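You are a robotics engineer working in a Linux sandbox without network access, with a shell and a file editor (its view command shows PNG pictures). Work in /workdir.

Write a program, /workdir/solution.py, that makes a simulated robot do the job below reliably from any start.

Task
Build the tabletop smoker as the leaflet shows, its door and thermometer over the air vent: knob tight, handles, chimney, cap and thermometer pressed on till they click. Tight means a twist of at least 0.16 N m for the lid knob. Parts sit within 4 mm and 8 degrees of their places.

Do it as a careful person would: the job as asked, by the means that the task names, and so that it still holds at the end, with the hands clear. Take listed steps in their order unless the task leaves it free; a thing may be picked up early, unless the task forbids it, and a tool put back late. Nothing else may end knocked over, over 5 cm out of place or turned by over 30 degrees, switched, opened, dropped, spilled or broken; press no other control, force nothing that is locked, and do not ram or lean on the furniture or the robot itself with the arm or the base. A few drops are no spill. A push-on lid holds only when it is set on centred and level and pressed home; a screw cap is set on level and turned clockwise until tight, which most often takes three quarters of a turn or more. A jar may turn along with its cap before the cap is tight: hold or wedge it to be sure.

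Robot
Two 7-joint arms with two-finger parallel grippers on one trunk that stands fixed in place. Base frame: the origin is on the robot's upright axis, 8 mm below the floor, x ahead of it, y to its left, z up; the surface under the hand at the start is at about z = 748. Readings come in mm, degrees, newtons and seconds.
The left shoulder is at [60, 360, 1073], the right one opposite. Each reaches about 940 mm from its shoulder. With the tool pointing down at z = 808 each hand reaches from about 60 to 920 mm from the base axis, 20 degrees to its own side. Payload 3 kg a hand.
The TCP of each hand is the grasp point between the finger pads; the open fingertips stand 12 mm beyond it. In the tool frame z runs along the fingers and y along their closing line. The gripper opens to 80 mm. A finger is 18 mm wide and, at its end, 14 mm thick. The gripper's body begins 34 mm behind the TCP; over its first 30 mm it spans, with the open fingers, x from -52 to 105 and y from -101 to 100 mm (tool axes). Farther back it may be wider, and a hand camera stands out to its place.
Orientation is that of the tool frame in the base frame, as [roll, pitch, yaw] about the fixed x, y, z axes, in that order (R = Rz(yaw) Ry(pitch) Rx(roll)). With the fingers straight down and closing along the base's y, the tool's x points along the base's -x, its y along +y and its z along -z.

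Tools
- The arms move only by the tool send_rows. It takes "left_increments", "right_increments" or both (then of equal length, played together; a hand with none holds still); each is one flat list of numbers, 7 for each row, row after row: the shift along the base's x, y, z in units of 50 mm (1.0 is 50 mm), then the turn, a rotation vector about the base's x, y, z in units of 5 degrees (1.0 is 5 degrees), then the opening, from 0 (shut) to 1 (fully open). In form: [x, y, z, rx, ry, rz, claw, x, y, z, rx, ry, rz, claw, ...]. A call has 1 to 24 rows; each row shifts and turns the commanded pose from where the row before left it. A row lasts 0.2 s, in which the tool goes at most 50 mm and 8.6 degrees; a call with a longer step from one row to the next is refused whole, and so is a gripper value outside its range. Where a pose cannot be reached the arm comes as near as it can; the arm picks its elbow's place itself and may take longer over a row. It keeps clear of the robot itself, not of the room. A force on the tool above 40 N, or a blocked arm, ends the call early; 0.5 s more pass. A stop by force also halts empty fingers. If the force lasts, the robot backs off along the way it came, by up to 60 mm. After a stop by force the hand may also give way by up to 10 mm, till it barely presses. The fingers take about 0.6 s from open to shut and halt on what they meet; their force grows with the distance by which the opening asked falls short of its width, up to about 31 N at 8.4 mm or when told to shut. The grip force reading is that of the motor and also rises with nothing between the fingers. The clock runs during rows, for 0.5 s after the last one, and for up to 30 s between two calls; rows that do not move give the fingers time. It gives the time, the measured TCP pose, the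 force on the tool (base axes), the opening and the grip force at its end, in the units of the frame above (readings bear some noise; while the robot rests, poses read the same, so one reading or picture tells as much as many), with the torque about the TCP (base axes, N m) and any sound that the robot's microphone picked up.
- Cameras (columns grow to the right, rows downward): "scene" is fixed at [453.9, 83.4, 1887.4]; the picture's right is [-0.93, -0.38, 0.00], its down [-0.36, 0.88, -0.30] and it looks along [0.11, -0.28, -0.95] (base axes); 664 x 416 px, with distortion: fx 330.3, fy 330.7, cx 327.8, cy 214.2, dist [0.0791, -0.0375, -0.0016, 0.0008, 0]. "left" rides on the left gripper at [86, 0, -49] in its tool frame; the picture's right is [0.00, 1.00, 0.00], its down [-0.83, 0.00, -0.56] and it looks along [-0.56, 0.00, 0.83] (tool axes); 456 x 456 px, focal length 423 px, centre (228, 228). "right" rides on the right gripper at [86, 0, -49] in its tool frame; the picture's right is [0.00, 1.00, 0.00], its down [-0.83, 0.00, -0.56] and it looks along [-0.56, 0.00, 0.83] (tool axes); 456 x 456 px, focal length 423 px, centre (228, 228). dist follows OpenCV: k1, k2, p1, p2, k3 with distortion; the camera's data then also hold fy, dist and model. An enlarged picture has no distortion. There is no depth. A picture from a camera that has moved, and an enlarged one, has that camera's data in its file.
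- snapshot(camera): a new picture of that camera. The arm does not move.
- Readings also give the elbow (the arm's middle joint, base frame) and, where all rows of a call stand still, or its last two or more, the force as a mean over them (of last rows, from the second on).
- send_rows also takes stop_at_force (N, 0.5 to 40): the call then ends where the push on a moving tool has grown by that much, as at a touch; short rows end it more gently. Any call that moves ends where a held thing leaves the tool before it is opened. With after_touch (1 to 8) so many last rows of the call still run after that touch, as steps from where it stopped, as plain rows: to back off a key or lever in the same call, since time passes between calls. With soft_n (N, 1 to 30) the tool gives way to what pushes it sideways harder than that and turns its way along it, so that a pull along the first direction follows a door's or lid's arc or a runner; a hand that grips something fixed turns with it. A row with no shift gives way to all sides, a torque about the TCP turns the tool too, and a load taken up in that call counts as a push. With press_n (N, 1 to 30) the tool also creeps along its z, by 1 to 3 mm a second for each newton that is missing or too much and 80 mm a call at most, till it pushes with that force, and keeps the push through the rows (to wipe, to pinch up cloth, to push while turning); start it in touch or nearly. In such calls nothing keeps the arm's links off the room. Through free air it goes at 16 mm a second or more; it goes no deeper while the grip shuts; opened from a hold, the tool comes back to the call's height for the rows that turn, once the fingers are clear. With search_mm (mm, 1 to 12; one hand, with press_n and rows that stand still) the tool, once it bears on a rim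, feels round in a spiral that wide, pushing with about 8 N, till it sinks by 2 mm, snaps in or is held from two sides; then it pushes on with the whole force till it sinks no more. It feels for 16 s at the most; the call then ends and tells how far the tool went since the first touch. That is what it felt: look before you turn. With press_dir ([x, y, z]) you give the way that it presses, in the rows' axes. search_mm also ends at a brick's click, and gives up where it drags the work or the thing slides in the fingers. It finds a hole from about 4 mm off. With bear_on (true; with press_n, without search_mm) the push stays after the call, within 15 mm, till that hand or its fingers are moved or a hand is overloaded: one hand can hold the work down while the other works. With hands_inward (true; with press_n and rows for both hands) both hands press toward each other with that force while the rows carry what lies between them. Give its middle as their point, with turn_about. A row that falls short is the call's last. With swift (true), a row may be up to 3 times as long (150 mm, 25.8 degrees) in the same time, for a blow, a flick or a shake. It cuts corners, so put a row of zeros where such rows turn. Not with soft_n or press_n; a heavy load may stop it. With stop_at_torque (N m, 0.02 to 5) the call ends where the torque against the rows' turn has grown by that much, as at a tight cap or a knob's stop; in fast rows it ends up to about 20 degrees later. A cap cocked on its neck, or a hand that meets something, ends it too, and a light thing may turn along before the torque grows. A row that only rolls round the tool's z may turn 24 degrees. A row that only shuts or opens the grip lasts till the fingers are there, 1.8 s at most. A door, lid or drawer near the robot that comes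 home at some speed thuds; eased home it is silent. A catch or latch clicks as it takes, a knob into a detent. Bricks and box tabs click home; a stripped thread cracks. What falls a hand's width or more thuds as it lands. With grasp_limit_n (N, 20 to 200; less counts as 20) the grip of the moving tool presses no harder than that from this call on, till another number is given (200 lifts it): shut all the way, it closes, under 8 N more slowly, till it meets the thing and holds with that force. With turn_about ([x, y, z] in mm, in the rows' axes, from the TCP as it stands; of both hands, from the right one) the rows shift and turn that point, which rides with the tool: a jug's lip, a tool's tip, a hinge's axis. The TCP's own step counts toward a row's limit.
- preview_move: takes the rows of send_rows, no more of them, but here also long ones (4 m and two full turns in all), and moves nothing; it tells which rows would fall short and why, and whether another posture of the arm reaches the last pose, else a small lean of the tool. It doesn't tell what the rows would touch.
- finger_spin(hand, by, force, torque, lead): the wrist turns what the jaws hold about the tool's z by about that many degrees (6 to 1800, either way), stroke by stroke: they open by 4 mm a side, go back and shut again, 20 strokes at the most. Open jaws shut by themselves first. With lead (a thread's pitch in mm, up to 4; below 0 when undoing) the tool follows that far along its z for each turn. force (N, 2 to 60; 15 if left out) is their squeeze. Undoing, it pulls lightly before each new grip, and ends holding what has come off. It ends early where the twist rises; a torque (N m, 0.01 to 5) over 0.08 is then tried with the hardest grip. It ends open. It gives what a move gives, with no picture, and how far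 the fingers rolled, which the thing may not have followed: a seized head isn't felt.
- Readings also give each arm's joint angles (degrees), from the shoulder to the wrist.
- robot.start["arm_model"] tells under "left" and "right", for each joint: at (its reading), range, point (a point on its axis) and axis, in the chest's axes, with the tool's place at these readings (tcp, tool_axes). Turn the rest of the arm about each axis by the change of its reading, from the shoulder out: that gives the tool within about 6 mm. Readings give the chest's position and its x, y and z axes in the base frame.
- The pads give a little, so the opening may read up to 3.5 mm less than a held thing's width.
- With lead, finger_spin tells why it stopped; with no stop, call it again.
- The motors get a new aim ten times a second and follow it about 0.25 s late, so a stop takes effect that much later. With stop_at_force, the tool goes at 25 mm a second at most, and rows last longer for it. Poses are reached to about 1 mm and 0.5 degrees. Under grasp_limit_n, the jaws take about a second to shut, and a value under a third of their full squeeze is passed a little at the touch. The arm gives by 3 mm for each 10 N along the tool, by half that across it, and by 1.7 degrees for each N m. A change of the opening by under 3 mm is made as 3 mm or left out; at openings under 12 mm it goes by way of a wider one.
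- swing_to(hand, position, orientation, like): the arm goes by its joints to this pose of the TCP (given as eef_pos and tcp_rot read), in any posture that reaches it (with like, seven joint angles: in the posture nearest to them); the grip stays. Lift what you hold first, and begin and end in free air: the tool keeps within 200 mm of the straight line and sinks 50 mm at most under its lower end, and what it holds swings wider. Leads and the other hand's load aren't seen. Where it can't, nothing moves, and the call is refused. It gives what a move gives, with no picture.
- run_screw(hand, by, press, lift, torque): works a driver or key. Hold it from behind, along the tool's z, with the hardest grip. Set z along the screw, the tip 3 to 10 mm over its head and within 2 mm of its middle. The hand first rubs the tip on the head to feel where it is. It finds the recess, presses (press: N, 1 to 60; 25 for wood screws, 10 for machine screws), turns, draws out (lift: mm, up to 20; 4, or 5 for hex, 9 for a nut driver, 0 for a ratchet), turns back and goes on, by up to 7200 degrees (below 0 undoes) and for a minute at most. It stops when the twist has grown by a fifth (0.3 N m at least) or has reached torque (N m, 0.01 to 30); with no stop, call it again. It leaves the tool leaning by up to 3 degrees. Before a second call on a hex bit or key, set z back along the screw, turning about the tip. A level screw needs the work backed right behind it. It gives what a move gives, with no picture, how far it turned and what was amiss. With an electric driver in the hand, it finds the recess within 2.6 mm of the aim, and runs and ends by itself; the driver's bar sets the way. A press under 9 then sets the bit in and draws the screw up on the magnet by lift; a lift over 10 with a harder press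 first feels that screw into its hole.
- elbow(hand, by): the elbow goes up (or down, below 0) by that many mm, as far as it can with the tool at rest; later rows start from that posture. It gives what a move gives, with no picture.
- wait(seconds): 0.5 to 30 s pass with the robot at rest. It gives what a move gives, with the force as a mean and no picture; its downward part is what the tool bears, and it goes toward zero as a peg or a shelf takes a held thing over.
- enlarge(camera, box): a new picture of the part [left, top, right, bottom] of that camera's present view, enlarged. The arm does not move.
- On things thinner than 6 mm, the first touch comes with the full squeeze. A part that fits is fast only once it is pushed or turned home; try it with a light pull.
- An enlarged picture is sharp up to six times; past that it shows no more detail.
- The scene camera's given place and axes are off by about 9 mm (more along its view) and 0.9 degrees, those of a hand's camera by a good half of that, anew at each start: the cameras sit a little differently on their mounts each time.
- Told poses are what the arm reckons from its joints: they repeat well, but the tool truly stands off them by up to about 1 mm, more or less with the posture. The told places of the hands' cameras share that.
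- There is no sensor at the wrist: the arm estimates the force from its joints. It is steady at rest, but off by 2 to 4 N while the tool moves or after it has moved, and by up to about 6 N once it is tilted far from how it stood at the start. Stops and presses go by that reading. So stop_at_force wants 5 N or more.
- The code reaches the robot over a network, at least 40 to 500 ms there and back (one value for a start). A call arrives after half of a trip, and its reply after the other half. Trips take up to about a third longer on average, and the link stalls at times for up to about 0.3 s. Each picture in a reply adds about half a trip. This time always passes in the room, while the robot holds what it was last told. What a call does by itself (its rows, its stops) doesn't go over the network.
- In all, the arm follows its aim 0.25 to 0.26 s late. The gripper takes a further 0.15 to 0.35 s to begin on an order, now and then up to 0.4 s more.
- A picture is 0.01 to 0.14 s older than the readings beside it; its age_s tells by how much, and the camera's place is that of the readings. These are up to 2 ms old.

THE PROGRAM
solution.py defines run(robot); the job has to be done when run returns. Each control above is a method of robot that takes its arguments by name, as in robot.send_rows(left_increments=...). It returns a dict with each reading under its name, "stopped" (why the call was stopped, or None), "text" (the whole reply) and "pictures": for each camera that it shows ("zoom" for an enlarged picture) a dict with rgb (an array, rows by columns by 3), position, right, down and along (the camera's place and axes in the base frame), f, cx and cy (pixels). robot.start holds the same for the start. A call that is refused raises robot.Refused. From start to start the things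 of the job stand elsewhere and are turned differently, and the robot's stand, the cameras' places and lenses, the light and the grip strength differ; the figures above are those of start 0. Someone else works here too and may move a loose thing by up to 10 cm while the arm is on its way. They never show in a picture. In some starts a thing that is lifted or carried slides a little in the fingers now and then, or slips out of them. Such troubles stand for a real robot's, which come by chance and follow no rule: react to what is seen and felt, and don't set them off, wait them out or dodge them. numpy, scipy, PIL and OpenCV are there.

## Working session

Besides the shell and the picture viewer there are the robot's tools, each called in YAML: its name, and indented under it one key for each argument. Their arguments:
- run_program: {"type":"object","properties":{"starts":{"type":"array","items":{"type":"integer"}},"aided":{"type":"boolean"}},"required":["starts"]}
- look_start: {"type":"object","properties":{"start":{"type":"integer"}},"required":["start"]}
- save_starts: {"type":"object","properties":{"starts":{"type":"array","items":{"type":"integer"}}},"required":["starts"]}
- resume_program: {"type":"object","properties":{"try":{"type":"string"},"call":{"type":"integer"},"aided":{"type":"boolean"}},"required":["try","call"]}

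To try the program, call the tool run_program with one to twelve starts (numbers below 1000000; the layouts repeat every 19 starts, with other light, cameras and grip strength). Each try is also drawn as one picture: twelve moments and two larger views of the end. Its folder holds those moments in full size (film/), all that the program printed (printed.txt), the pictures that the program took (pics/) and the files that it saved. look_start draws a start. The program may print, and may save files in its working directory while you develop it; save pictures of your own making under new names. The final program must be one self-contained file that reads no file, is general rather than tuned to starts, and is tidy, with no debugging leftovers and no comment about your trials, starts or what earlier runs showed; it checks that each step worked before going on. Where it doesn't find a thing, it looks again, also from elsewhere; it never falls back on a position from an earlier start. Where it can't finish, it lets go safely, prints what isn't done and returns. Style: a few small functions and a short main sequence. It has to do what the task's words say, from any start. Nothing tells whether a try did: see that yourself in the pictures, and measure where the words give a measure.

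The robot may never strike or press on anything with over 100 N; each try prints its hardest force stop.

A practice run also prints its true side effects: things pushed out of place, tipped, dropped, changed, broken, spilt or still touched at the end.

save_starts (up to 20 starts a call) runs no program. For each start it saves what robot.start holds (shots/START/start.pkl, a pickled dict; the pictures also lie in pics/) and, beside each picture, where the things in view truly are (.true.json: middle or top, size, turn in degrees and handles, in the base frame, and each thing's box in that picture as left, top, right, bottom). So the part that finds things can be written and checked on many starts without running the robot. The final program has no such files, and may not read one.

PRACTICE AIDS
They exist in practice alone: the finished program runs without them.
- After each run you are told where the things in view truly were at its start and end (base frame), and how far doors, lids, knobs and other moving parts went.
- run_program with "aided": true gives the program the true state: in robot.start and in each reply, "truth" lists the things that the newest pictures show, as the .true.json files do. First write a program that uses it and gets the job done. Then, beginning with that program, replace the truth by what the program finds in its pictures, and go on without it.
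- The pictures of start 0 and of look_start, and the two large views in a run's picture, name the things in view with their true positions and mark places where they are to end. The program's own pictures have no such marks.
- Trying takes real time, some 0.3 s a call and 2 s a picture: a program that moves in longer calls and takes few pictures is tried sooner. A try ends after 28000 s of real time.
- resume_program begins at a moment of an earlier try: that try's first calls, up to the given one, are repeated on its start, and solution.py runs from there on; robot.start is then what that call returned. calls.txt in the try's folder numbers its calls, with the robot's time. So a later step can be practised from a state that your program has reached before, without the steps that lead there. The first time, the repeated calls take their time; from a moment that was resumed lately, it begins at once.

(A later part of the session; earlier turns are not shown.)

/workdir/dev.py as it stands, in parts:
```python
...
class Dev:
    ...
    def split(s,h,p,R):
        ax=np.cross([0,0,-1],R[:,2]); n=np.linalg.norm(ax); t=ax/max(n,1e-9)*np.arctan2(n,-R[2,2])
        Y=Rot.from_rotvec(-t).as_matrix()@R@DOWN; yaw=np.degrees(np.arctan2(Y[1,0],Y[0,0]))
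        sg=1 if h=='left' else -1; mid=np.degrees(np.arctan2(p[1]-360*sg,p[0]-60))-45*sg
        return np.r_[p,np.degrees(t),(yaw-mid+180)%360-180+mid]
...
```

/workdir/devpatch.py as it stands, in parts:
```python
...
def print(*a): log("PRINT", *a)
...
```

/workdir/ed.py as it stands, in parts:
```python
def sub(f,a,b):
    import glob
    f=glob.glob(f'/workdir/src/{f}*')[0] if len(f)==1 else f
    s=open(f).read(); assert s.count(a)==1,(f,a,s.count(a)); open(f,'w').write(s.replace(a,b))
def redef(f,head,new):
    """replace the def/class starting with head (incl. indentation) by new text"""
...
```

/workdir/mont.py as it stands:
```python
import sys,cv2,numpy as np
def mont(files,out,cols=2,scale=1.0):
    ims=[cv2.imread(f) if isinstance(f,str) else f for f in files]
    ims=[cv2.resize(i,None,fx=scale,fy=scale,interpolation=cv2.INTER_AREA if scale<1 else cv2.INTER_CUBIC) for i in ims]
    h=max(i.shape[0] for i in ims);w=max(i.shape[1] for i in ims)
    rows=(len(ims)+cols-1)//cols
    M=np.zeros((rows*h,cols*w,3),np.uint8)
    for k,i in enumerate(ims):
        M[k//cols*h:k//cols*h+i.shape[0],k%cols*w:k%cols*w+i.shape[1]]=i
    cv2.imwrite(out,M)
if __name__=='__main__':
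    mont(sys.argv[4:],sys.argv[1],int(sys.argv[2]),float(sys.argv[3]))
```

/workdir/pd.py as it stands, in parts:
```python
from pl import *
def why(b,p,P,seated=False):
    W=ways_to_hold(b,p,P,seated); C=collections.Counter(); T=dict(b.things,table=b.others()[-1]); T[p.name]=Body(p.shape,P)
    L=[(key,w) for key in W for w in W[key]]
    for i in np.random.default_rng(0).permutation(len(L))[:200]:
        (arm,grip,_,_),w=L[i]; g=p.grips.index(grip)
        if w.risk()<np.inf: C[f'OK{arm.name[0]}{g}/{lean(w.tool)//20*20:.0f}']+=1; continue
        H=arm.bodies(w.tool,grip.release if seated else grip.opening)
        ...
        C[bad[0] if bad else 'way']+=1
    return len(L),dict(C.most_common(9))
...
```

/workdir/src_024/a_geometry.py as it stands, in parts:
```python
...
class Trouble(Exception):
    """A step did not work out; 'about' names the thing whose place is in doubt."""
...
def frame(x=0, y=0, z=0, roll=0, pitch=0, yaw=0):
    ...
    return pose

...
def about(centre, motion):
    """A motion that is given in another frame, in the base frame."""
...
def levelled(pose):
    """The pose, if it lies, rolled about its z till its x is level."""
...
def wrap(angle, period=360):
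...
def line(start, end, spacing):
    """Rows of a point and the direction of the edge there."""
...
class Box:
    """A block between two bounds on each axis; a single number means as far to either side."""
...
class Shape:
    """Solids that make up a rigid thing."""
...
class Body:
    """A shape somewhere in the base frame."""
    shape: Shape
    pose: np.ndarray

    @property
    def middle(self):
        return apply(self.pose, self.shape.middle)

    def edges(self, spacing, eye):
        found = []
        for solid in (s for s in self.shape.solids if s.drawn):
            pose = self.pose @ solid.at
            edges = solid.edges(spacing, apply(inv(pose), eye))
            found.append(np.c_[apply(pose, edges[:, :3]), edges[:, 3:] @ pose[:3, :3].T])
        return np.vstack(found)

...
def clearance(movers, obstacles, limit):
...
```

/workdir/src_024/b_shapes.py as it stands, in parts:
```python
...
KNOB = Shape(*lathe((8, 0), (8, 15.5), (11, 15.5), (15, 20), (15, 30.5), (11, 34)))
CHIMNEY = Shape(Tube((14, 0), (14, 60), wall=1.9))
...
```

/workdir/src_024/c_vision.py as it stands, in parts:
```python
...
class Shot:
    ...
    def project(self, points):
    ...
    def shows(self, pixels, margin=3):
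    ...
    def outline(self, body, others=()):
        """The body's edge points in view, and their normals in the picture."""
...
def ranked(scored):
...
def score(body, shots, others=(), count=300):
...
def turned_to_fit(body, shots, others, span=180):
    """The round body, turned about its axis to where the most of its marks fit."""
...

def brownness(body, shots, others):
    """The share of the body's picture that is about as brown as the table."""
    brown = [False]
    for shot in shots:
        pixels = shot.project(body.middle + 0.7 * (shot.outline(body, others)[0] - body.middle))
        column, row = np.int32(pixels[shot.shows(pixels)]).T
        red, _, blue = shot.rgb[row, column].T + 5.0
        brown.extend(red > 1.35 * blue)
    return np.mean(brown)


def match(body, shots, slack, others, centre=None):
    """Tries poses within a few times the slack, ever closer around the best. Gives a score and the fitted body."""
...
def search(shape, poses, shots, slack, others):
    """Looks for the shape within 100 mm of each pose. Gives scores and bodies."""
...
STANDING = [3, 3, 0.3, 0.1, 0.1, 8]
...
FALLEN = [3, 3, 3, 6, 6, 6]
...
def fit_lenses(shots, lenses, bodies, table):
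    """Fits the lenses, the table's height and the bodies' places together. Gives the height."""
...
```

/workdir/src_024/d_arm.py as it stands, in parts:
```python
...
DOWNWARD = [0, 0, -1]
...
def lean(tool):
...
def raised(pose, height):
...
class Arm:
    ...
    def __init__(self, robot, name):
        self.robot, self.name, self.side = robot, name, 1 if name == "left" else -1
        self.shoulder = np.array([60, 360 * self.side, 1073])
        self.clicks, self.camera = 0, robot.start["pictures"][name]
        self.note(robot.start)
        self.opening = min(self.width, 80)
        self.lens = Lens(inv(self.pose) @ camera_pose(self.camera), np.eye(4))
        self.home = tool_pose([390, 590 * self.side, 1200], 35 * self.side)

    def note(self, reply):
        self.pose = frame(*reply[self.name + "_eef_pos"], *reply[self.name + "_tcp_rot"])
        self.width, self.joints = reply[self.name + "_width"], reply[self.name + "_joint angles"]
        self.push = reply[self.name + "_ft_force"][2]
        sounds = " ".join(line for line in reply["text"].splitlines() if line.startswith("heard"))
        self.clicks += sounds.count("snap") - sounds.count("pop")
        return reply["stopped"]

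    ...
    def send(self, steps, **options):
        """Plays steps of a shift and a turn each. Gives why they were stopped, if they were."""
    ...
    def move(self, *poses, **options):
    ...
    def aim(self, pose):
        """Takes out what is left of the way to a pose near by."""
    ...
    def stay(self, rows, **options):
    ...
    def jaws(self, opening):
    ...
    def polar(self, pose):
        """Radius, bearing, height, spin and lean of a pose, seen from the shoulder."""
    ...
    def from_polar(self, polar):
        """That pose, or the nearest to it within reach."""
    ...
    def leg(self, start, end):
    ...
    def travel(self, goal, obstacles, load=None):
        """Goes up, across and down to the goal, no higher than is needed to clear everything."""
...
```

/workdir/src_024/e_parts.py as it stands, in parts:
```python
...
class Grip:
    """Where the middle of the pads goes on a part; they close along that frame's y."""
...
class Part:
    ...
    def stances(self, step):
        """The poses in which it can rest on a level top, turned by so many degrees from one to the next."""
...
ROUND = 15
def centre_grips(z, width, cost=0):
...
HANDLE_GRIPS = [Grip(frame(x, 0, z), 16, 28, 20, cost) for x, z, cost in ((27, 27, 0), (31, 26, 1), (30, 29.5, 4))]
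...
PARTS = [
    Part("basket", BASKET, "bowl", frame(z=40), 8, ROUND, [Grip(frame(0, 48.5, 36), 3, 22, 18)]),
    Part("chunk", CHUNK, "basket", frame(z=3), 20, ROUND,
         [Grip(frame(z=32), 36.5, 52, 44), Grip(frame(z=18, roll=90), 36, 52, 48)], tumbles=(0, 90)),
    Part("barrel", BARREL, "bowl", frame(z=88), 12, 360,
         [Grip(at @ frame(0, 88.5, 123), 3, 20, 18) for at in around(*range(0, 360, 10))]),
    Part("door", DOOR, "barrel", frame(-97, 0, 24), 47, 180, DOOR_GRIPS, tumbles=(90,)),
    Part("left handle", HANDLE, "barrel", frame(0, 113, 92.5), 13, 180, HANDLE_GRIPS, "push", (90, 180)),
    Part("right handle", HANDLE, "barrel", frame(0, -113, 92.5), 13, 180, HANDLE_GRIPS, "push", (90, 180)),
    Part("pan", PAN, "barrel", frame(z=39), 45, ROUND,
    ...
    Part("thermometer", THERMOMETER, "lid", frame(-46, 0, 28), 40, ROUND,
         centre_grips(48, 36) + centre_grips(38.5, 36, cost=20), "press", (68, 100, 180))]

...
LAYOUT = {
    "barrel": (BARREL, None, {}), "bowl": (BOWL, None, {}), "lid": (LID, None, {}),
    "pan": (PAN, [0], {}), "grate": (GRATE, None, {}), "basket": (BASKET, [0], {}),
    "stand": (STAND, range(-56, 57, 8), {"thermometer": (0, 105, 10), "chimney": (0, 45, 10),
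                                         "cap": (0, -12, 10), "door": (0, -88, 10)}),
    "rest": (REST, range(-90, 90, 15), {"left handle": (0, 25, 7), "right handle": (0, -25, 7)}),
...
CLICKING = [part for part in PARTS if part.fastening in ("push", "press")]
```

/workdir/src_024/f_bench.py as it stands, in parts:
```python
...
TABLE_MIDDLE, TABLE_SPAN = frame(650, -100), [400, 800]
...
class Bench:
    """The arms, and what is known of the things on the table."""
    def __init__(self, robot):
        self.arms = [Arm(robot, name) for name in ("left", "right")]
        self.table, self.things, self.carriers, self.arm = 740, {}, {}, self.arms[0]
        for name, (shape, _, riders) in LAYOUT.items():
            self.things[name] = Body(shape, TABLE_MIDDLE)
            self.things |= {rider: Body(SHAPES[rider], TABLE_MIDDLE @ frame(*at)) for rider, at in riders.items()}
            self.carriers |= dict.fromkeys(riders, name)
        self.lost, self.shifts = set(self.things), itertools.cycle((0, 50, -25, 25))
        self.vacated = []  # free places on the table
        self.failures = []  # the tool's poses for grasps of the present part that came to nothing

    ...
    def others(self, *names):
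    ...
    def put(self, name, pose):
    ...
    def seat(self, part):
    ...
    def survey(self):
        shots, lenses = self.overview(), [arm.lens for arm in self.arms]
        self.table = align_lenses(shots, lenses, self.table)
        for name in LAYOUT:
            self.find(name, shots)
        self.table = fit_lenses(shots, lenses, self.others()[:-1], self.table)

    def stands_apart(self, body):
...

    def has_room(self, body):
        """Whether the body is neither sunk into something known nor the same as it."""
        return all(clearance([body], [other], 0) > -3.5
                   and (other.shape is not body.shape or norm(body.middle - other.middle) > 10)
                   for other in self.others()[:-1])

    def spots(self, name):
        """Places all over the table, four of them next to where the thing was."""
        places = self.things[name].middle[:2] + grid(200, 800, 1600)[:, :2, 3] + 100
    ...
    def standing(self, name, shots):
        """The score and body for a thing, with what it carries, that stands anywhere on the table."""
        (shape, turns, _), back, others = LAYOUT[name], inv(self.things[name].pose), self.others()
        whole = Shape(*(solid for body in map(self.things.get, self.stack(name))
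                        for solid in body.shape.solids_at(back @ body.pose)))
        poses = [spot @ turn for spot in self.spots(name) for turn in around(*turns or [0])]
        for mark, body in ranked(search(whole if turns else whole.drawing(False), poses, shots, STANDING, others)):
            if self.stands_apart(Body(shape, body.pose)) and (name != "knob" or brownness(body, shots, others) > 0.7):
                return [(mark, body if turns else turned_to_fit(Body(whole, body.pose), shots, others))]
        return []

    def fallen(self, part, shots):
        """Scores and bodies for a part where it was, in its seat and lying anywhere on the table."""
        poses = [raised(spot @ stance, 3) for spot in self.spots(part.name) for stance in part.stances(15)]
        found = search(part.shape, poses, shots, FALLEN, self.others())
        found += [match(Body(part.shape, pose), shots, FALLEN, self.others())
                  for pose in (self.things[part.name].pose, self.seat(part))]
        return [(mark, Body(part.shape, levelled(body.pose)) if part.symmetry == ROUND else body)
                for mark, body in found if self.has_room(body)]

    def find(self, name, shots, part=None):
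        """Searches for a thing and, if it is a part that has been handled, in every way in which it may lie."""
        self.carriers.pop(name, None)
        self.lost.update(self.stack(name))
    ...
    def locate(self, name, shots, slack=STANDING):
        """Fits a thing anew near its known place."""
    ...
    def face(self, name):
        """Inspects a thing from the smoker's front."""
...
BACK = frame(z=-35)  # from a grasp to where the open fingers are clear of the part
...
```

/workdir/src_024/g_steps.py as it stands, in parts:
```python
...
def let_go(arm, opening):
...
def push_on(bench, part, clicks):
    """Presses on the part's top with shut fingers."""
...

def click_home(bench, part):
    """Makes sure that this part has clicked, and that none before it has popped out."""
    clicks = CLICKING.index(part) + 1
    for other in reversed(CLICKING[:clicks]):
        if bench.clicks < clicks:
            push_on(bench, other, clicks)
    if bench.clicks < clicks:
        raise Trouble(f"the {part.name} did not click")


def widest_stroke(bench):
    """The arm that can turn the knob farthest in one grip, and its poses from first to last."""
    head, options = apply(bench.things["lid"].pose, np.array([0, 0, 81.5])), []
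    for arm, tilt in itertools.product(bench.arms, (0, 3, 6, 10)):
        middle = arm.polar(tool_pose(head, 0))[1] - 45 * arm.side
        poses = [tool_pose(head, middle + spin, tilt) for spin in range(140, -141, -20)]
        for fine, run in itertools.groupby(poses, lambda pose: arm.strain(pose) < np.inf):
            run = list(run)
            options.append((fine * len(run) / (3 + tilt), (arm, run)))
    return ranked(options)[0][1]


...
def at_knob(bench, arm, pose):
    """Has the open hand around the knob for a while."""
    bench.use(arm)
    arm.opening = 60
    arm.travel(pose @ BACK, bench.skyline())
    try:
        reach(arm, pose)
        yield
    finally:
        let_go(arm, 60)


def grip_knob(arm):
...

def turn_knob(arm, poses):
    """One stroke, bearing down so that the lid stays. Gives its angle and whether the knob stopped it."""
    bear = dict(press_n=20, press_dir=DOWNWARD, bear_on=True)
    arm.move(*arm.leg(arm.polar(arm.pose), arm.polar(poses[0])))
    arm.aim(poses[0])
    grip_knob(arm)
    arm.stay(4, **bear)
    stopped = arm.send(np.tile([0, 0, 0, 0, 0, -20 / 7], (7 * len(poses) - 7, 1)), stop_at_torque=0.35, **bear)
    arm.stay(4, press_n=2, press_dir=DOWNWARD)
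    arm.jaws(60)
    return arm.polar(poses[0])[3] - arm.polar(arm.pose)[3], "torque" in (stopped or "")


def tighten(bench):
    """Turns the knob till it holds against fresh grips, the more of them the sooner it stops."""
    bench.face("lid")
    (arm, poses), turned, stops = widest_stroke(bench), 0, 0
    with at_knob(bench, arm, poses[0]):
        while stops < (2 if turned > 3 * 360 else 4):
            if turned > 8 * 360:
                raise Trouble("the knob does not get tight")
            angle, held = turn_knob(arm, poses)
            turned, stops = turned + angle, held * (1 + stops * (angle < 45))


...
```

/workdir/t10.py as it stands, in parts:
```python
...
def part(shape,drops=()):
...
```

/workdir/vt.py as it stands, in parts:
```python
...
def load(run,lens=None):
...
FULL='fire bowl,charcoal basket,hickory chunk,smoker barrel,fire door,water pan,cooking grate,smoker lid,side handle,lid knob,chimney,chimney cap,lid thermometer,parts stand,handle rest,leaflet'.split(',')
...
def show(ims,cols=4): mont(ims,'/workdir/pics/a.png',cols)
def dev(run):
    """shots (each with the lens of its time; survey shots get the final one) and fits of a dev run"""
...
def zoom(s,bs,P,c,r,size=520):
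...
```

```bash
cd /workdir && export OMP_NUM_THREADS=1 OPENBLAS_NUM_THREADS=1 && cat pl.py | head -30; cat > rv.py <<'E'
"""helpers to replay reviews"""
from vt import *
class Fake:
    Refused=Exception
    def __init__(s,n): s.start=pickle.load(open(f'/workdir/shots/{n%19}/start.pkl','rb'))
def reviews(D):
    R=[]
    for i,p in enumerate(D['shots']):
        if 'review' in p['tag']:
            if R and R[-1][-1]==i-1 and sum('overview' in D['shots'][j]['tag'] for j in R[-1])<16: R[-1].append(i)
            else: R.append([i])
    return R
def bench_at(run,D,i):
    b=Bench(Fake(int(run.split('start')[1]))); p=D['shots'][i]; part=p['tag'].split(':')[0]; st=D['states'][part]
    b.table=p['table']; b.carriers=dict(st['carriers'])
    for k,(n,P) in list(st['things'].items())+list(p['things'].items()): b.things[k].pose=P
    b.lost=set(b.things)-set(p['things'])
    for a,(m,e) in zip(b.arms,st['lens']): a.lens.error=e
    return b,next(q for q in PARTS if q.name==part)
def desc(b): return f"{b.middle.round()} t{180-lean(b.pose):.0f}"
if __name__=='__main__':
    run=sys.argv[1]; S,D=dev(run); R=reviews(D); print([(k,D['shots'][r[0]]['tag'].split(':')[0],len(r)) for k,r in enumerate(R)])
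    old=[S[i] for i in range(16)]
    for k in eval(sys.argv[2]):
        b,p=bench_at(run,D,R[k][0]); shots=[S[i] for i in R[k]]; b.carriers.pop(p.name,None); b.lost.add(p.name); t=time.time()
        f=(b.standing(p.name,shots) if p.name in LAYOUT else [])+b.fallen(p,shots)
        print(k,p.name,round(time.time()-t),[t['centre'] for s in shots for t in s.p['truth'] if t['name'] in FULL and t['name'].split()[-1]==p.name.split()[-1]][-2:])
        for m,body in ranked(f)[:7]: print('  ',round(m,2),'old',round(score(body,old,b.others()),2),desc(body))
        m,body=match(Body(p.shape,b.seat(p)),shots,FALLEN,b.others()); print('  seat',round(m,2),desc(body),{n:round(clearance([body],[o],0),1) for n,o in b.things.items() if n!=p.name and clearance([body],[o],0)<0})
E
python3 rv.py 024_start12 "[3]" & python3 rv.py 024_start7 "[0,7]"; wait; python3 rv.py 024_start1 "[2,6]"
```

```text
"""planner on the drop dataset"""
from vt import *
E=pickle.load(open('drops.pkl','rb')); run=None
class R: pass
def bench_of(D,n,name):
    r=R(); r.start=pickle.load(open(f'shots/{n%19}/start.pkl','rb')); b=Bench(r); st=D['states']['chunk']
    b.things={k:Body(globals()[s],P) for k,(s,P) in st['things'].items()}; b.table=st['table']; b.lost=set(); b.carriers={}
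    for p in PARTS:
        if p.name==name: return b,p
        if not p.tumbles: b.vacated.append(frame(*b.things[p.name].pose[:2,3],b.table))
        b.put(p.name,b.seat(p))
def tell(g,p,a,c): return f"{g.arm.name[0]} grip{p.grips.index(g.grip)} lean {lean(a@g.hold):.0f}/{lean(c@g.hold):.0f} ->{180-lean(c):.0f}"
if __name__=='__main__':
  for k in eval(sys.argv[1]):
    e=E[k]; t=time.time(); P=pickle.load(open(f'/tmp/ff{k}.pkl','rb'))
    if P[2,2]>.9 or k in(8,10,28,51): continue
    if e['run']!=run: run=e['run']; S,D=dev(run)
    b,p=bench_of(D,int(run[9:]),e['name']); b.put(p.name,levelled(P) if p.symmetry==ROUND else P); P=b.things[p.name].pose
    out=[]
    try:
        for _ in range(4):
            g=choose_grasp(b,p); Q=b.things[p.host].pose@g.goal; out.append(tell(g,p,b.things[p.name].pose,Q)); b.put(p.name,levelled(Q) if p.symmetry==ROUND else Q)
            if g.direct: break
    except Trouble as x: out.append('NONE')
    print(k,p.name,f'tilt {np.degrees(np.arccos(P[2,2])):.0f}',out,f'{time.time()-t:.0f}s',flush=True)
[(0, 'basket', 20), (1, 'barrel', 20), (2, 'door', 20), (3, 'knob', 20), (4, 'knob', 20), (5, 'knob', 20), (6, 'knob', 20), (7, 'knob', 20), (8, 'knob', 20)]
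3 knob 35 [[387.0, 292.0, 750.0], [387.0, 292.0, 750.0]]
   0.35 old 0.38 [391. 543. 745.] t16
   0.35 old 0.38 [391. 543. 745.] t16
   0.33 old -0.02 [386. 292. 751.] t89
   0.33 old 0.37 [387. 546. 745.] t38
   0.31 old -0.02 [386. 292. 751.] t89
   0.3 old 0.3 [391. 539. 753.] t0
   0.24 old 0.01 [393. 295. 755.] t174
  seat 0.0 [ 727.   26. 1022.] t0 {'lid': np.float64(-1.5)}
[(0, 'right handle', 20), (1, 'right handle', 20), (2, 'right handle', 20), (3, 'right handle', 20), (4, 'right handle', 20), (5, 'right handle', 20), (6, 'pan', 20), (7, 'lid', 20), (8, 'lid', 16), (9, 'lid', 16), (10, 'lid', 16), (11, 'lid', 16), (12, 'lid', 16)]
0 right handle 22 [[724.0, 33.0, 947.0], [572.0, 20.0, 765.0]]
   0.24 old -0.0 [572.  19. 767.] t164
   0.24 old -0.0 [572.  19. 767.] t164
   0.23 old -0.03 [575.  15. 759.] t82
   0.19 old 0.17 [ 657. -807.  770.] t162
   0.19 old 0.2 [ 605. -360.  759.] t174
   0.18 old 0.19 [ 605. -360.  759.] t160
   0.12 old 0.02 [1065. -752.  768.] t178
  seat 0.06 [ 768. -186.  941.] t7 {'barrel': np.float64(-4.3)}
7 lid 12 [[745.0, -77.0, 997.0], [745.0, -77.0, 997.0]]
   0.2 old 0.18 [ 967. -724.  786.] t0
  seat 0.51 [744. -77. 998.] t0 {'grate': np.float64(-3.9)}
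[(0, 'chunk', 20), (1, 'lid', 20), (2, 'chimney', 20), (3, 'chimney', 20), (4, 'chimney', 20), (5, 'chimney', 20), (6, 'chimney', 20), (7, 'chimney', 20), (8, 'cap', 16), (9, 'cap', 20), (10, 'cap', 20), (11, 'cap', 20), (12, 'cap', 20), (13, 'cap', 20), (14, 'cap', 20)]
2 chimney 15 [[533.0, 416.0, 761.0], [533.0, 416.0, 761.0]]
   0.41 old 0.21 [534.  -6. 779.] t3
   0.41 old 0.2 [534.  -6. 778.] t4
   0.29 old 0.01 [531. 416. 763.] t91
   0.28 old 0.01 [531. 416. 763.] t89
   0.27 old 0.01 [531. 416. 763.] t89
   0.24 old 0.21 [446. 604. 791.] t12
   0.24 old 0.29 [596. 569. 763.] t88
  seat 0.0 [ 764.   68. 1046.] t0 {'lid': np.float64(-0.0)}
6 chimney 15 [[766.0, 68.0, 1045.0], [766.0, 68.0, 1045.0]]
   0.53 old 0.0 [ 764.   69. 1045.] t2
   0.53 old 0.0 [ 764.   69. 1045.] t2
   0.33 old 0.19 [532. -10. 779.] t2
   0.25 old 0.22 [446. 605. 783.] t7
   0.25 old 0.22 [446. 605. 783.] t7
   0.25 old 0.3 [595. 570. 761.] t91
   0.24 old 0.22 [663. 582. 761.] t92
  seat 0.53 [ 764.   69. 1045.] t2 {'lid': np.float64(-0.9)}
```

```bash
cd /workdir && export OMP_NUM_THREADS=1 OPENBLAS_NUM_THREADS=1 && ls /tmp/ff*.pkl | wc -l; python3 - <<'E'
import pickle,numpy as np
E=pickle.load(open('/workdir/drops.pkl','rb'))
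for n in dict.fromkeys(e['name'] for e in E):
    print(n,' '.join(f"{k}:t{e['true'].get('tilt',0)}z{e['true']['centre'][2]-e['table']:.0f}d{np.linalg.norm(np.array(e['true']['centre'][:2])-e['origin'][:2,3]):.0f}" if e['true'] else '-' for k,e in enumerate(E) if e['name']==n))
E
cat x_drop.py | head -30; (timeout 500 python3 pl.py "range(0,32)" > /tmp/p1.txt 2>&1 & timeout 500 python3 pl.py "range(32,64)" > /tmp/p2.txt 2>&1; wait); cat /tmp/p1.txt /tmp/p2.txt | sort -k2,2 | cut -c1-150 | head -c 4500
```

```text
62
chunk 0:t90z18d39 8:t90z-721d312 15:t0z17d7 23:t0z17d17 31:t0z18d18 39:t90z18d41 46:t0z17d3 54:t0z18d12
door 1:t1z43d4 9:t7z45d5 16:t100z10d41 24:t100z10d41 32:t7z44d6 40:t100z10d42 47:t100z9d41 55:t100z10d42
left handle 2:t0z22d3 10:t101z12d94 17:t90z13d23 25:t0z22d3 33:t0z22d1 41:t0z22d5 48:t110z17d18 -
right handle 3:t0z22d5 11:t20z30d6 18:t0z22d6 - 34:t90z8d95 42:t90z14d25 49:t90z6d104 -
knob 4:t0z16d3 19:t0z16d3 - 35:t0z17d5 50:t0z15d4 -
chimney 5:t90z13d132 12:t90z15d121 20:t105z20d47 - 36:t90z-688d362 43:t90z13d114 51:t90z-727d189 -
cap 6:t0z23d3 13:t0z25d5 21:t0z23d5 - 37:t0z24d4 44:t0z24d3 52:t0z22d4 -
thermometer 7:t180z25d82 14:t180z27d138 22:t180z25d119 - 38:t68z10d175 45:t180z26d98 53:t80z13d158 -

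def install(bench, part):
    if part.shape.radius > 50 or part.name in bench.lost: return
    G["part"] = part.name; log("==", part.name, f"real {time.time() - G['t0']:.0f}"); dump()
    rng = np.random.default_rng(int(bench.table * 1000) + len(part.name))
    bench.seat = lambda p: bench.things[p.name].pose
    try:
        grasp = choose_grasp(bench, part); arm = grasp.arm; bench.use(arm)
        try:
            take(bench, part, grasp); a = rng.uniform(0, 6.3)
            arm.move(raised(arm.pose, 15), frame(4 * np.cos(a), 4 * np.sin(a), rng.uniform(15, 60)) @ arm.pose, pace=20)
        finally: let_go(arm, max(arm.opening, grasp.grip.release))
        shots = [bench.point(bench.arm, part.name, heading(bench.arm.pose) + 90, 400, -10).shoot() for _ in range(4)]
        log("DROPPED", [s.i for s in shots]); bench.lost.add(part.name)
    except Trouble as t: log("PRINT", t)
12 chimney tilt 88 ['r grip0 lean 46/42 ->0'] 2s
20 chimney tilt 104 ['NONE'] 65s
43 chimney tilt 90 ['r grip0 lean 12/12 ->90', 'l grip0 lean 42/48 ->0'] 57s
5 chimney tilt 90 ['NONE'] 132s
0 chunk tilt 89 ['l grip0 lean 53/36 ->0', 'l grip0 lean 0/0 ->0'] 15s
39 chunk tilt 89 ['NONE'] 36s
16 door tilt 100 ['l grip2 lean 46/54 ->0'] 1s
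24 door tilt 98 ['l grip2 lean 44/54 ->0'] 1s
40 door tilt 97 ['r grip0 lean 43/54 ->0'] 1s
47 door tilt 98 ['l grip2 lean 44/54 ->0'] 1s
55 door tilt 99 ['r grip2 lean 45/54 ->0'] 1s
17 left handle tilt 87 ['NONE'] 15s
48 left handle tilt 109 ['NONE'] 13s
56 left handle tilt 178 ['NONE'] 17s
11 right handle tilt 102 ['r grip5 lean 18/6 ->90', 'r grip5 lean 36/54 ->0'] 8s
34 right handle tilt 92 ['r grip8 lean 23/24 ->90', 'r grip5 lean 36/54 ->0'] 10s
42 right handle tilt 82 ['NONE'] 13s
49 right handle tilt 89 ['NONE'] 7s
14 thermometer tilt 175 ['NONE'] 83s
22 thermometer tilt 179 ['NONE'] 83s
38 thermometer tilt 69 ['NONE'] 96s
45 thermometer tilt 178 ['NONE'] 90s
53 thermometer tilt 88 ['NONE'] 105s
7 thermometer tilt 178 ['NONE'] 86s
```

```bash
cd /workdir && export OMP_NUM_THREADS=1 OPENBLAS_NUM_THREADS=1 && python3 - <<'E'
from vt import *
S,D=dev('024_start1'); ims=[]
for k,j in((80,0),(83,0),(84,1),(86,0),(86,1)):
    f=D['fits'][k]; s=S[f['shots'][j]]; ims.append(cv2.resize(zoom(s,[],f['pose'],(0,0,30),42),(330,330)))
S,D=dev('024_start14'); f=[f for f in D['fits'] if f['shape']=='CHIMNEY' and f['who']=='held'][0]; s=S[f['shots'][1]]; ims.append(cv2.resize(zoom(s,[],f['pose'],(0,0,30),42),(330,330)))
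show(ims,3)
E
awk '/ == /{on=index($0,"== chimney")>0} on' runs/024_start1/out.txt | awk -F'|' '$1>=2478 && $1<=2630' | grep -E "press|heard" | sed 's/  */ /g' | cut -c1-150 | head -14;  awk '/ == /{on=index($0,"== chimney")>0} on' runs/024_start14/out.txt | grep -E "press|heard|feel ins|IN " | sed 's/  */ /g' | cut -c1-150 | head -8
```

```text
2490|1188 . bring/press/stay l {'press_n': 12} [ 764.1 70.7 1065.6] F [-1.7 -1. 11.4] Tz 0.33 w 26.9
2493|1189 . bring/press/stay l {'press_n': 18} [ 764. 70.7 1065.6] F [-2.3 -2.3 16.8] Tz 0.34 w 26.9
2495|1190 . bring/press/stay l {'press_n': 24} [ 764.1 70.6 1065.5] F [-2.6 -1.1 24.1] Tz 0.47 w 26.9
2497|1191 . bring/press/stay l {'press_n': 24} [ 764.1 70.6 1065.5] F [-2.5 -2.5 24. ] Tz 0.31 w 26.9
2499|1192 . holding/let_go/stay l {'press_n': 2} [ 764.5 70.6 1065.7] F [-0.6 -0.1 1.9] Tz 0.32 w 26.9
2535|1204 . push_on/press/stay l {'press_n': 12} [ 761.5 68.6 1088.2] F [-2.5 0.9 12.5] Tz 0.09 w 0.0
2537|1205 . push_on/press/stay l {'press_n': 18} [ 761.6 68.3 1087.9] F [-3.1 1.7 18.3] Tz 0.09 w 0.0
2539|1206 . push_on/press/stay l {'press_n': 24} [ 761.6 68.3 1087.7] F [-3.7 2.4 24.5] Tz 0.09 w 0.0
2541|1207 . push_on/press/stay l {'press_n': 30} [ 761.5 68.3 1087.5] F [-3.6 2.7 28.9] Tz 0.06 w 0.0
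2544|1208 . push_on/press/stay l {'press_n': 30} [ 761.5 68.3 1087.4] F [-3.7 2.6 30.3] Tz 0.07 w 0.0
2546|1209 . push_on/press/stay l {'press_n': 30} [ 761.6 68.2 1087.5] F [-3.9 2.6 29. ] Tz 0.1 w 0.0
2547|1210 . push_on/let_go/stay l {'press_n': 2} [ 761.5 68.5 1088.5] F [-2. 0.1 4.3] Tz -0.12 w 0.0
2575|1221 . push_on/press/stay r {'press_n': 12} [741.8 -57. 973.4] F [-0.1 -0.8 12.7] Tz -0.38 w 0.0
2577|1222 . push_on/press/stay r {'press_n': 18} [742. -57.1 973.3] F [-1.6 -1.1 17.6] Tz -0.39 w 0.0
1372|703 feel insert off [0.6 0.2 3. ]
1372|703 insert IN chimney [ 0.4 0.4 1. -0.1 0.1 -0.2]
1374|704 . bring/press/stay r {'press_n': 12} [ 720.6 -302.1 1063.7] F [-3.2 -2.9 11. ] Tz 0.08 w 26.9
1377|705 . bring/press/stay r {'press_n': 18} [ 720.6 -302.1 1063.6] F [-4.5 -3.2 17.3] Tz 0.08 w 26.9
1379|706 EVENT bring/press/stay heard: snap
1379|706 . bring/press/stay r {'press_n': 24} [ 720.1 -302. 1062.6] F [-5. -3.7 24.4] Tz 0.06 w 26.9 heard: snap
1380|707 . holding/let_go/stay r {'press_n': 2} [ 720.1 -302.1 1062.6] F [-0.4 -3. 1.5] Tz 0.08 w 26.9
```

View /workdir/pics/a.png

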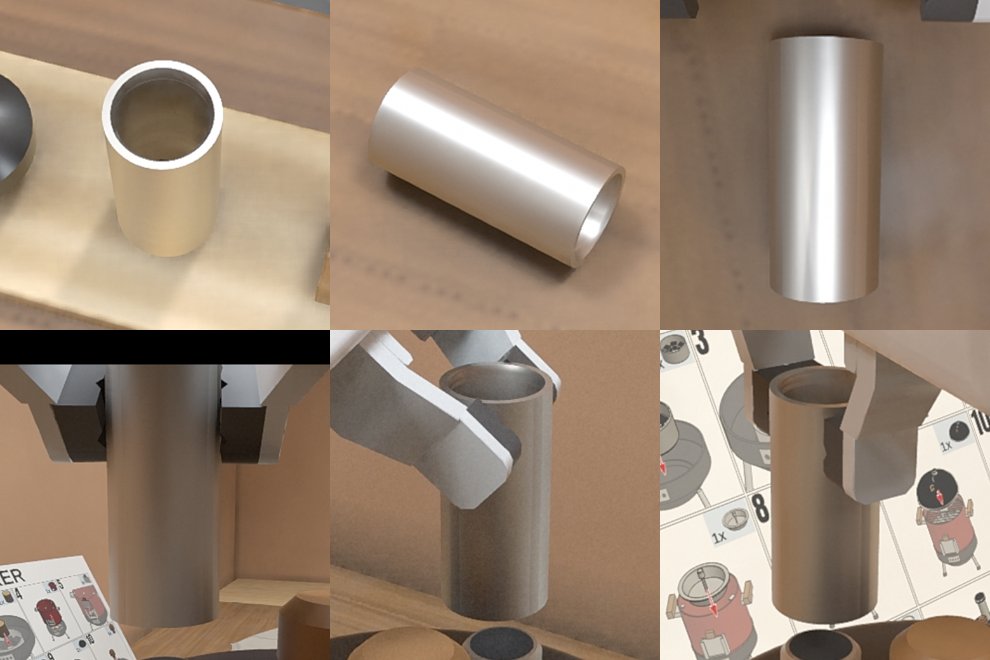

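```bash
cd /workdir && export OMP_NUM_THREADS=1 OPENBLAS_NUM_THREADS=1 && (python3 pd.py "[38,53,5,20,14]" s > /tmp/p1.txt 2>&1 & python3 pd.py "[39,17,42,49,48,56]" s > /tmp/p2.txt 2>&1; wait); cat /tmp/p1.txt /tmp/p2.txt | tr -d "'" | cut -c1-200 | head -c 4500
```

```text
38 thermometer [657.91  82.71  10.26] (388, {F:bowl: 200})
   seat (4006, {F:lid: 83, F:knob: 41, OKl0/0: 9, OKl1/0: 8, OKr1/0: 6, OKl0/40: 6, OKr0/40: 5, OKl1/40: 5, OKr1/40: 5})
53 thermometer [685.97  92.56  20.86] (464, {F:bowl: 161, H:barrel: 39})
   seat (3832, {F:lid: 91, F:knob: 36, OKl1/0: 11, OKr1/40: 7, H:himney: 7, OKr1/20: 6, OKl0/20: 6, OKl0/0: 6, OKr0/0: 5})
5 chimney [681.39 -44.25  13.85] (1612, {H:barrel: 135, F:bowl: 44, H:stand: 18, H:bowl: 2, F:table: 1})
   seat (1199, {OKl0/0: 30, OKl1/0: 26, OKl1/20: 20, OKr0/20: 18, OKl1/40: 17, OKr1/20: 17, OKl0/20: 15, H:lid: 15, OKr0/40: 14})
20 chimney [ 616.9  -102.6    19.91] (232, {H:barrel: 148, H:stand: 43, H:ometer: 5, F:table: 4})
   seat (1117, {OKl0/20: 29, OKl1/20: 25, OKl1/0: 20, OKr1/40: 18, OKl1/40: 18, OKl0/0: 17, OKr1/20: 17, OKr0/40: 14, OKl0/40: 14})
14 thermometer [602.88  92.9   29.7 ] (5264, {H:barrel: 101, F:table: 89, H:table: 5, OKr2/40: 2, OKr2/20: 1, H:stand: 1, H:ometer: 1})
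   seat (4146, {F:lid: 84, F:knob: 41, OKl0/0: 9, OKr1/0: 7, OKl0/40: 7, OKl0/20: 6, OKl1/0: 6, OKr3/0: 5, OKl2/0: 4})
39 chunk [564.39  16.26  18.65] (1024, {H:bowl: 178, H:stand: 19, H:ometer: 3})
   seat (964, {H:bowl: 64, OKl0/0: 55, F:basket: 36, OKr0/0: 26, OKr0/20: 11, OKl0/20: 8})
17 left handle [ 908.93 -359.98   15.16] (24, {F:rest: 24})
   seat (515, {F:barrel: 90, H:barrel: 25, OKl4/0: 7, OKl6/0: 6, OKl4/20: 6, OKl2/0: 6, OKl3/20: 5, OKl5/0: 5, OKl3/40: 4})
42 right handle [ 915.38 -346.35   12.02] (15, {F:rest: 15})
   seat (540, {F:barrel: 63, H:barrel: 19, OKr6/0: 14, OKr3/0: 13, OKr5/20: 11, OKr4/0: 9, OKr3/20: 8, OKr4/20: 8, OKr6/20: 6})
49 right handle [ 935.45 -408.23    7.15] (24, {F:table: 12, H:pan: 7, A:pan: 3, OKr8/20: 2})
   seat (304, {F:barrel: 113, H:barrel: 23, OKl2/0: 6, OKl6/0: 6, OKl4/0: 6, OKl3/0: 6, OKl5/0: 6, OKl1/20: 5, OKl3/20: 4})
48 left handle [ 917.24 -273.92   18.44] (0, {})
   seat (442, {F:barrel: 108, H:barrel: 18, OKl4/0: 9, OKl5/20: 6, OKl6/0: 6, OKl3/20: 6, OKl3/0: 6, OKl5/0: 5, OKl4/20: 5})
56 left handle [ 989.18 -378.02   15.33] (0, {})
   seat (470, {F:barrel: 89, H:barrel: 14, OKr5/0: 7, OKr4/0: 7, OKl4/0: 6, OKl3/0: 5, OKl6/20: 5, OKr3/0: 5, OKl5/40: 5})
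```

```bash
cd /workdir && cat ed.py; python3 - <<'E'
import re,glob,collections,numpy as np
C=collections.defaultdict(list)
for f in glob.glob('runs/024*/out.txt'):
    for l in open(f):
        m=re.search(r'fit#\d+ (\w+) (\w+) .* score (\[.*\])',l)
        if m: s=eval(m[3]); C[m[2],m[1],len(s)].append(s)
for k in sorted(C):
    if k[1]=='locate': a=np.array(C[k]); print(k[0],k[2],len(a),' '.join('%d'%(100*x) for x in np.sort(a[:,-1][a[:,-1]>.1])[:12]),'med',np.median(a[:,-1]).round(2))
E
```

```text
def sub(f,a,b):
    import glob
    f=glob.glob(f'/workdir/src/{f}*')[0] if len(f)==1 else f
    s=open(f).read(); assert s.count(a)==1,(f,a,s.count(a)); open(f,'w').write(s.replace(a,b))
def redef(f,head,new):
    """replace the def/class starting with head (incl. indentation) by new text"""
    import glob,re
    f=glob.glob(f'/workdir/src/{f}*')[0] if len(f)==1 else f
    L=open(f).read().split('\n'); I=[i for i,l in enumerate(L) if l.lstrip().startswith(head)]; assert len(I)==1,(head,I)
    i=I[0]; ind=len(L[i])-len(L[i].lstrip()); j=i+1
    while j<len(L) and (not L[j].strip() or len(L[j])-len(L[j].lstrip())>ind): j+=1
    k=j
    while not L[j-1].strip(): j-=1
    open(f,'w').write('\n'.join(L[:i]+(new.strip('\n').split('\n')+L[j:] if new else L[k:])))
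BARREL 1 111 25 30 31 32 32 32 32 32 33 33 33 34 med 0.4
BARREL 2 9 26 26 28 31 31 32 33 34 39 med 0.31
BASKET 1 43 23 24 24 24 24 25 25 25 25 25 25 25 med 0.26
BASKET 2 10 22 23 24 25 25 25 26 26 med 0.24
BOWL 1 35 23 28 30 30 31 31 31 31 32 32 32 33 med 0.34
CAP 1 24 15 16 16 17 18 19 19 19 28 34 35 35 med 0.34
CAP 2 22 15 20 32 33 33 33 33 34 35 35 35 37 med 0.33
CHIMNEY 1 41 16 17 17 17 20 21 23 24 26 26 26 26 med 0.32
CHIMNEY 2 20 24 31 33 34 34 35 35 35 36 36 36 36 med 0.36
CHUNK 1 25 30 31 31 31 32 32 32 32 32 32 32 33 med 0.33
CHUNK 2 9 23 28 30 30 32 32 32 33 34 med 0.32
DOOR 1 26 20 21 22 23 23 28 28 30 30 30 31 31 med 0.32
DOOR 2 10 23 33 38 39 42 42 43 43 44 44 med 0.42
GRATE 1 24 30 31 31 32 32 32 32 32 33 33 33 33 med 0.33
GRATE 2 8 20 25 25 25 26 28 28 30 med 0.26
HANDLE 1 16 27 28 28 28 28 28 28 30 30 31 31 31 med 0.3
HANDLE 2 16 25 26 26 28 28 28 28 28 30 31 33 33 med 0.3
KNOB 1 19 18 19 20 20 21 36 38 39 40 41 42 43 med 0.2
KNOB 2 12 30 31 35 37 38 40 46 med 0.3
LID 1 98 19 20 20 21 21 21 23 25 26 28 28 28 med 0.37
LID 2 9 11 28 31 31 32 32 33 33 34 med 0.32
PAN 1 27 41 41 41 42 42 42 42 42 42 42 42 43 med 0.43
PAN 2 11 33 33 34 35 35 36 36 37 37 39 40 med 0.36
THERMOMETER 1 17 15 16 30 32 34 35 35 36 36 med 0.15
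THERMOMETER 2 9 22 26 26 26 27 31 33 34 med 0.26
```

```bash
cd /workdir && export OMP_NUM_THREADS=1 OPENBLAS_NUM_THREADS=1 && python3 - <<'E'
from ed import *
# knob
sub('g','np.array([0, 0, 81.5])','np.array([0, 0, 84])')
sub('g','''    arm.opening = 60
    arm.travel(pose @ BACK''','''    arm.opening = 50
    arm.travel(pose @ BACK''')
sub('g','let_go(arm, 60)','let_go(arm, 50)')
redef('g','def turn_knob','''
def turn_knob(arm, poses):
    """One stroke, bearing down so that the lid stays. Gives its angle and whether the knob stopped it."""
    bear = dict(press_n=20, press_dir=DOWNWARD, bear_on=True)
    here, first = arm.polar(arm.pose), arm.polar(raised(poses[0], 6))  # over the lid's collars
    over = np.r_[first[:3], here[3], first[4:]]
    arm.move(arm.from_polar(over), pace=5)
    arm.jaws(50)
    arm.move(*arm.leg(over, first))
    arm.aim(poses[0])
    grip_knob(arm)
    arm.stay(4, **bear)
    stopped = arm.send(np.tile([0, 0, 0, 0, 0, -20 / 7], (7 * len(poses) - 7, 1)), stop_at_torque=0.35, **bear)
    arm.stay(4, press_n=2, press_dir=DOWNWARD)
    arm.jaws(37)
    return first[3] - arm.polar(arm.pose)[3], "torque" in (stopped or "")
''')
sub('g','(2 if turned > 3 * 360 else 4)','(3 if turned > 3 * 360 else 5)')
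sub('g','(angle < 45)','(angle < 25)')
sub('g','''        bench.face("lid")
        off = wrap(''','''        shot = bench.face("lid")
        bench.put("lid", turned_to_fit(bench.things["lid"], [shot], bench.others("lid")).pose)
        bench.locate("lid", [shot])
        off = wrap(''')
# sounds
sub('d','self.clicks, self.camera = 0, robot','self.sounds, self.camera = "", robot')
sub('d','''        sounds = " ".join(line for line in reply["text"].splitlines() if line.startswith("heard"))
        self.clicks += sounds.count("snap") - sounds.count("pop")
''','''        self.sounds += "".join(line for line in reply["text"].splitlines(True) if line.startswith("heard"))
''')
sub('f','''    @property
    def clicks(self):
        return sum(arm.clicks for arm in self.arms)
''','''    def heard(self, sound):
        return sum(arm.sounds.count(sound) for arm in self.arms)

    @property
    def clicks(self):
        return self.heard("snap") - self.heard("pop")
''')
redef('g','def click_home','''
def click_home(bench, part):
    """Makes sure that this part has clicked, and that none before it has popped out."""
    clicks = CLICKING.index(part) + 1
    for other in reversed(CLICKING[:clicks]):
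        if bench.clicks < clicks and (other is part or bench.heard("pop")):
            push_on(bench, other, clicks)
    if bench.clicks < clicks:
        if part.shape is CHIMNEY:  # its ends look alike, but only one of them clicks
            bench.put(part.name, bench.seat(part) @ about(frame(*CHIMNEY.middle), frame(roll=180)))
        raise Trouble(f"the {part.name} did not click")
''')
# finding
redef('c','def brownness','''
def brownness(body, shots, others):
    """The share of the picture in and around the body that is about as brown as the table."""
    brown = [False]
    for shot, scale in itertools.product(shots, (0.7, 1.7)):
        pixels = shot.project(body.middle + scale * (shot.outline(body, others)[0] - body.middle))
        column, row = np.int32(pixels[shot.shows(pixels)]).T
        red, _, blue = shot.rgb[row, column].T + 5.0
        brown.extend(red > 1.35 * blue)
    return np.mean(brown)
''')
sub('f','''        self.vacated = []  #''','''        self.first_shots = []  # of the table before anything was touched
        self.vacated = []  #''')
sub('f','''        self.table = fit_lenses(shots, lenses, self.others()[:-1], self.table)
''','''        self.table, self.first_shots = fit_lenses(shots, lenses, self.others()[:-1], self.table), shots
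        for shot in shots:
            shot.maps.clear()
''')
redef('f','def has_room','''
    def has_room(self, body):
        """Whether the body is neither sunk into something known nor the same as it."""
        core = Body(Shape(Box(1, 1, 1)), frame(*body.middle))
        return all(clearance([body, core], [other], 0) > -3.5
                   and (other.shape is not body.shape or norm(body.middle - other.middle) > 10)
                   for other in self.others()[:-1])
''')
redef('f','def fallen','''
    def fallen(self, part, shots):
        """Scores and bodies for a part where it was, in its seat, and lying where nothing like it lay at first."""
        others = self.others()
        poses = [raised(spot @ stance, 3) for spot in self.spots(part.name) for stance in part.stances(15)]
        found = [(mark - max(0, score(body, self.first_shots, others)), body)
                 for mark, body in search(part.shape, poses, shots, FALLEN, others) if self.has_room(body)]
        for pose, favour in ((self.things[part.name].pose, 1.15), (self.seat(part), 1.05)):
            mark, body = match(Body(part.shape, pose), shots, FALLEN, others)
            found.append((favour * mark, body))
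        return [(mark, Body(part.shape, levelled(body.pose)) if part.symmetry == ROUND else body) for mark, body in found]
''')
sub('e','''frame(0, 113, 92.5), 13, 180, HANDLE_GRIPS, "push", (90, 180))''','''frame(0, 113, 92.5), 13, 180, HANDLE_GRIPS, "push", (90, 115, 180))''')
sub('e','''frame(0, -113, 92.5), 13, 180, HANDLE_GRIPS, "push", (90, 180))''','''frame(0, -113, 92.5), 13, 180, HANDLE_GRIPS, "push", (90, 115, 180))''')
sub('e','''centre_grips(48, 36) + centre_grips(38.5, 36, cost=20), "press", (68, 100, 180))]''','''centre_grips(48, 36) + centre_grips(38.5, 36, cost=20) + [Grip(frame(z=14), 3.6, 22, 18, cost=20)],
         "press", (68, 90, 180))]''')
E
cat > br.py <<'E'
from rv import *
for run in sys.argv[1:]:
    S,D=dev(run); b,p=bench_at(run,D,17); shots=[S[i] for i in range(16)]; b.lost.add('knob'); b.things['knob'].pose=TABLE_MIDDLE; o=b.others()
    f=ranked(search(KNOB,b.spots('knob'),shots,STANDING,o)); tr=[t['centre'] for s in shots for t in s.p['truth'] if t['name']=='lid knob'][-1]; seen=[]; out=[]
    for m,k in f:
        if all(norm(k.middle-x)>20 for x in seen) and m>.15: seen.append(k.middle); out.append(f"{'*'*int(norm(k.middle-tr)<10)}{m:.2f}/{brownness(k,shots,o):.2f}")
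    print(run,*out[:5],flush=True)
E
ls runs | grep -E "^02[02]" | tr '\n' ' '; python3 br.py 024_start{1,2,4,6} 022_start0 & python3 br.py 024_start{7,9,12,14} 022_start8; wait
```

```text
020_start11 020_start13 020_start14 020_start4 020_start6 020_start7 020_start8 022_start0 022_start8 024_start7 *0.56/1.00 0.33/0.57 0.26/0.47 0.15/0.54 0.15/0.72
024_start1 *0.39/0.98 0.28/0.13 0.17/0.39 0.15/0.30
024_start9 *0.49/1.00 0.31/0.50 0.18/0.40
024_start2 *0.34/1.00 0.32/0.59 0.20/0.43
024_start12 *0.42/1.00 0.30/0.58 0.20/0.46
024_start14 *0.38/1.00 0.31/0.31 0.20/0.50
022_start8 *0.48/0.99 0.36/0.48 0.21/0.52 0.19/0.82Traceback (most recent call last):
  File "/workdir/br.py", line 4, in <module>
    f=ranked(search(KNOB,b.spots('knob'),shots,STANDING,o)); tr=[t['centre'] for s in shots for t in s.p['truth'] if t['name']=='lid knob'][-1]; seen=[]; out=[]
                                                                ~~~~~~~~~~~~~~~~~~~~~~~~~~~~~~~~~~~~~~~~~~~~~~~~~~~~~~~~~~~~~~~~~~~~~~~~~~~^^^^
IndexError: list index out of range
```

```bash
cd /workdir && export OMP_NUM_THREADS=1 OPENBLAS_NUM_THREADS=1 && sed -i "s/if t\['name'\]=='lid knob'\]\[-1\]/if t['name']=='lid knob'][-1:] or [[802,-208,750]]/" br.py && (python3 br.py 024_start{4,6} 022_start0 & python3 br.py 020_start{11,13}; wait) 2>&1 | tail -6; python3 - <<'E'
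from ed import *
sub('f','brownness(body, shots, others) > 0.7','brownness(body, shots, others) > 0.83')
E
tail -22 devpatch.py | cut -c1-260; cat mk.py
```

```text
    b.table=p['table']; b.carriers=dict(st['carriers'])
                                        ~~^^^^^^^^^^^^
KeyError: 'carriers'
024_start4 0.30/0.43 0.22/0.63
024_start6 *0.50/0.99 0.34/0.50 0.19/0.44
022_start0 *0.31/1.00 0.31/0.46
traced("take", lambda r, b, p, g: G.__setitem__("hold", g.hold) or f"w {g.arm.width}")
traced("turn_knob", lambda r, *a: r)
traced("insert", lambda r, b, p, g, v: f"IN {p.name} {six(inv(b.seat(p)) @ g.arm.pose @ inv(g.goal @ g.hold) @ p.seat)}")
traced("is_seated", lambda r, b, p: f"{r} {six(inv(b.seat(p)) @ b.things[p.name].pose)}", Bench)
traced("survey", lambda r, b: f"table {b.table:.1f} lens {[six(a.lens.error) for a in b.arms]} missing {b.lost} rss {resource.getrusage(resource.RUSAGE_SELF).ru_maxrss >> 10}", Bench)
_init = Bench.__init__
def bench_init(s, robot):
    G["bench"] = s; _init(s, robot)
    if STATE:
        s.table, s.arm = STATE["table"], s.arms[STATE["arm"]]; s.things = {k: Body(globals()[n], np.array(p)) for k, (n, p) in STATE["things"].items()}
        for a, (m, e) in zip(s.arms, STATE["lens"]): a.lens = Lens(np.array(m), np.array(e))
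        s.survey = lambda: None; s.lost, s.carriers, s.arms[0].clicks, s.arms[1].clicks = STATE["lost"], STATE["carriers"], STATE["clicks"], 0
        del PARTS[:[p.name for p in PARTS].index(STATE["part"])]
    if LAST: del PARTS[[p.name for p in PARTS].index(LAST) + 1:]
Bench.__init__ = bench_init
_run = run
def run(robot):
    try: _run(Spy(robot))
    except Exception: log("CRASH", traceback.format_exc())
    finally:
        log(f"END real {time.time() - G['t0']:.0f} cpu {time.process_time():.0f} rss {resource.getrusage(resource.RUSAGE_SELF).ru_maxrss >> 10}")
        pickle.dump({k: G.get(k) for k in ("shots", "fits", "states")}, open("dev.pkl", "wb"))
"""mk.py [final] [last=PART] [from=RUN:PART]  -> solution.py"""
import glob,sys,pickle,numpy as np
A=dict((a.split('=')+[1])[:2] for a in sys.argv[1:])
s=''.join(open(f).read() for f in sorted(glob.glob('/workdir/src/*.py')))
if 'final' not in A:
    st=None
    if 'from' in A:
        r,p=A['from'].split(':'); st=pickle.load(open(f'runs/{r}/dev.pkl','rb'))['states'][p]; print('resume at call',st['call'])
        st=dict(st,part=p,table=float(st['table']),things={k:(n,P.tolist()) for k,(n,P) in st['things'].items()},lens=[(m.tolist(),e.tolist()) for m,e in st['lens']])
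    s+=f"\nSTATE={st!r}\nLAST={A.get('last')!r}\n"+open('devpatch.py').read()+(open(A['extra']).read() if 'extra' in A else '')
compile(s,'solution.py','exec'); open('/workdir/solution.py','w').write(s); print(len(s.split('\n')),'lines')
```

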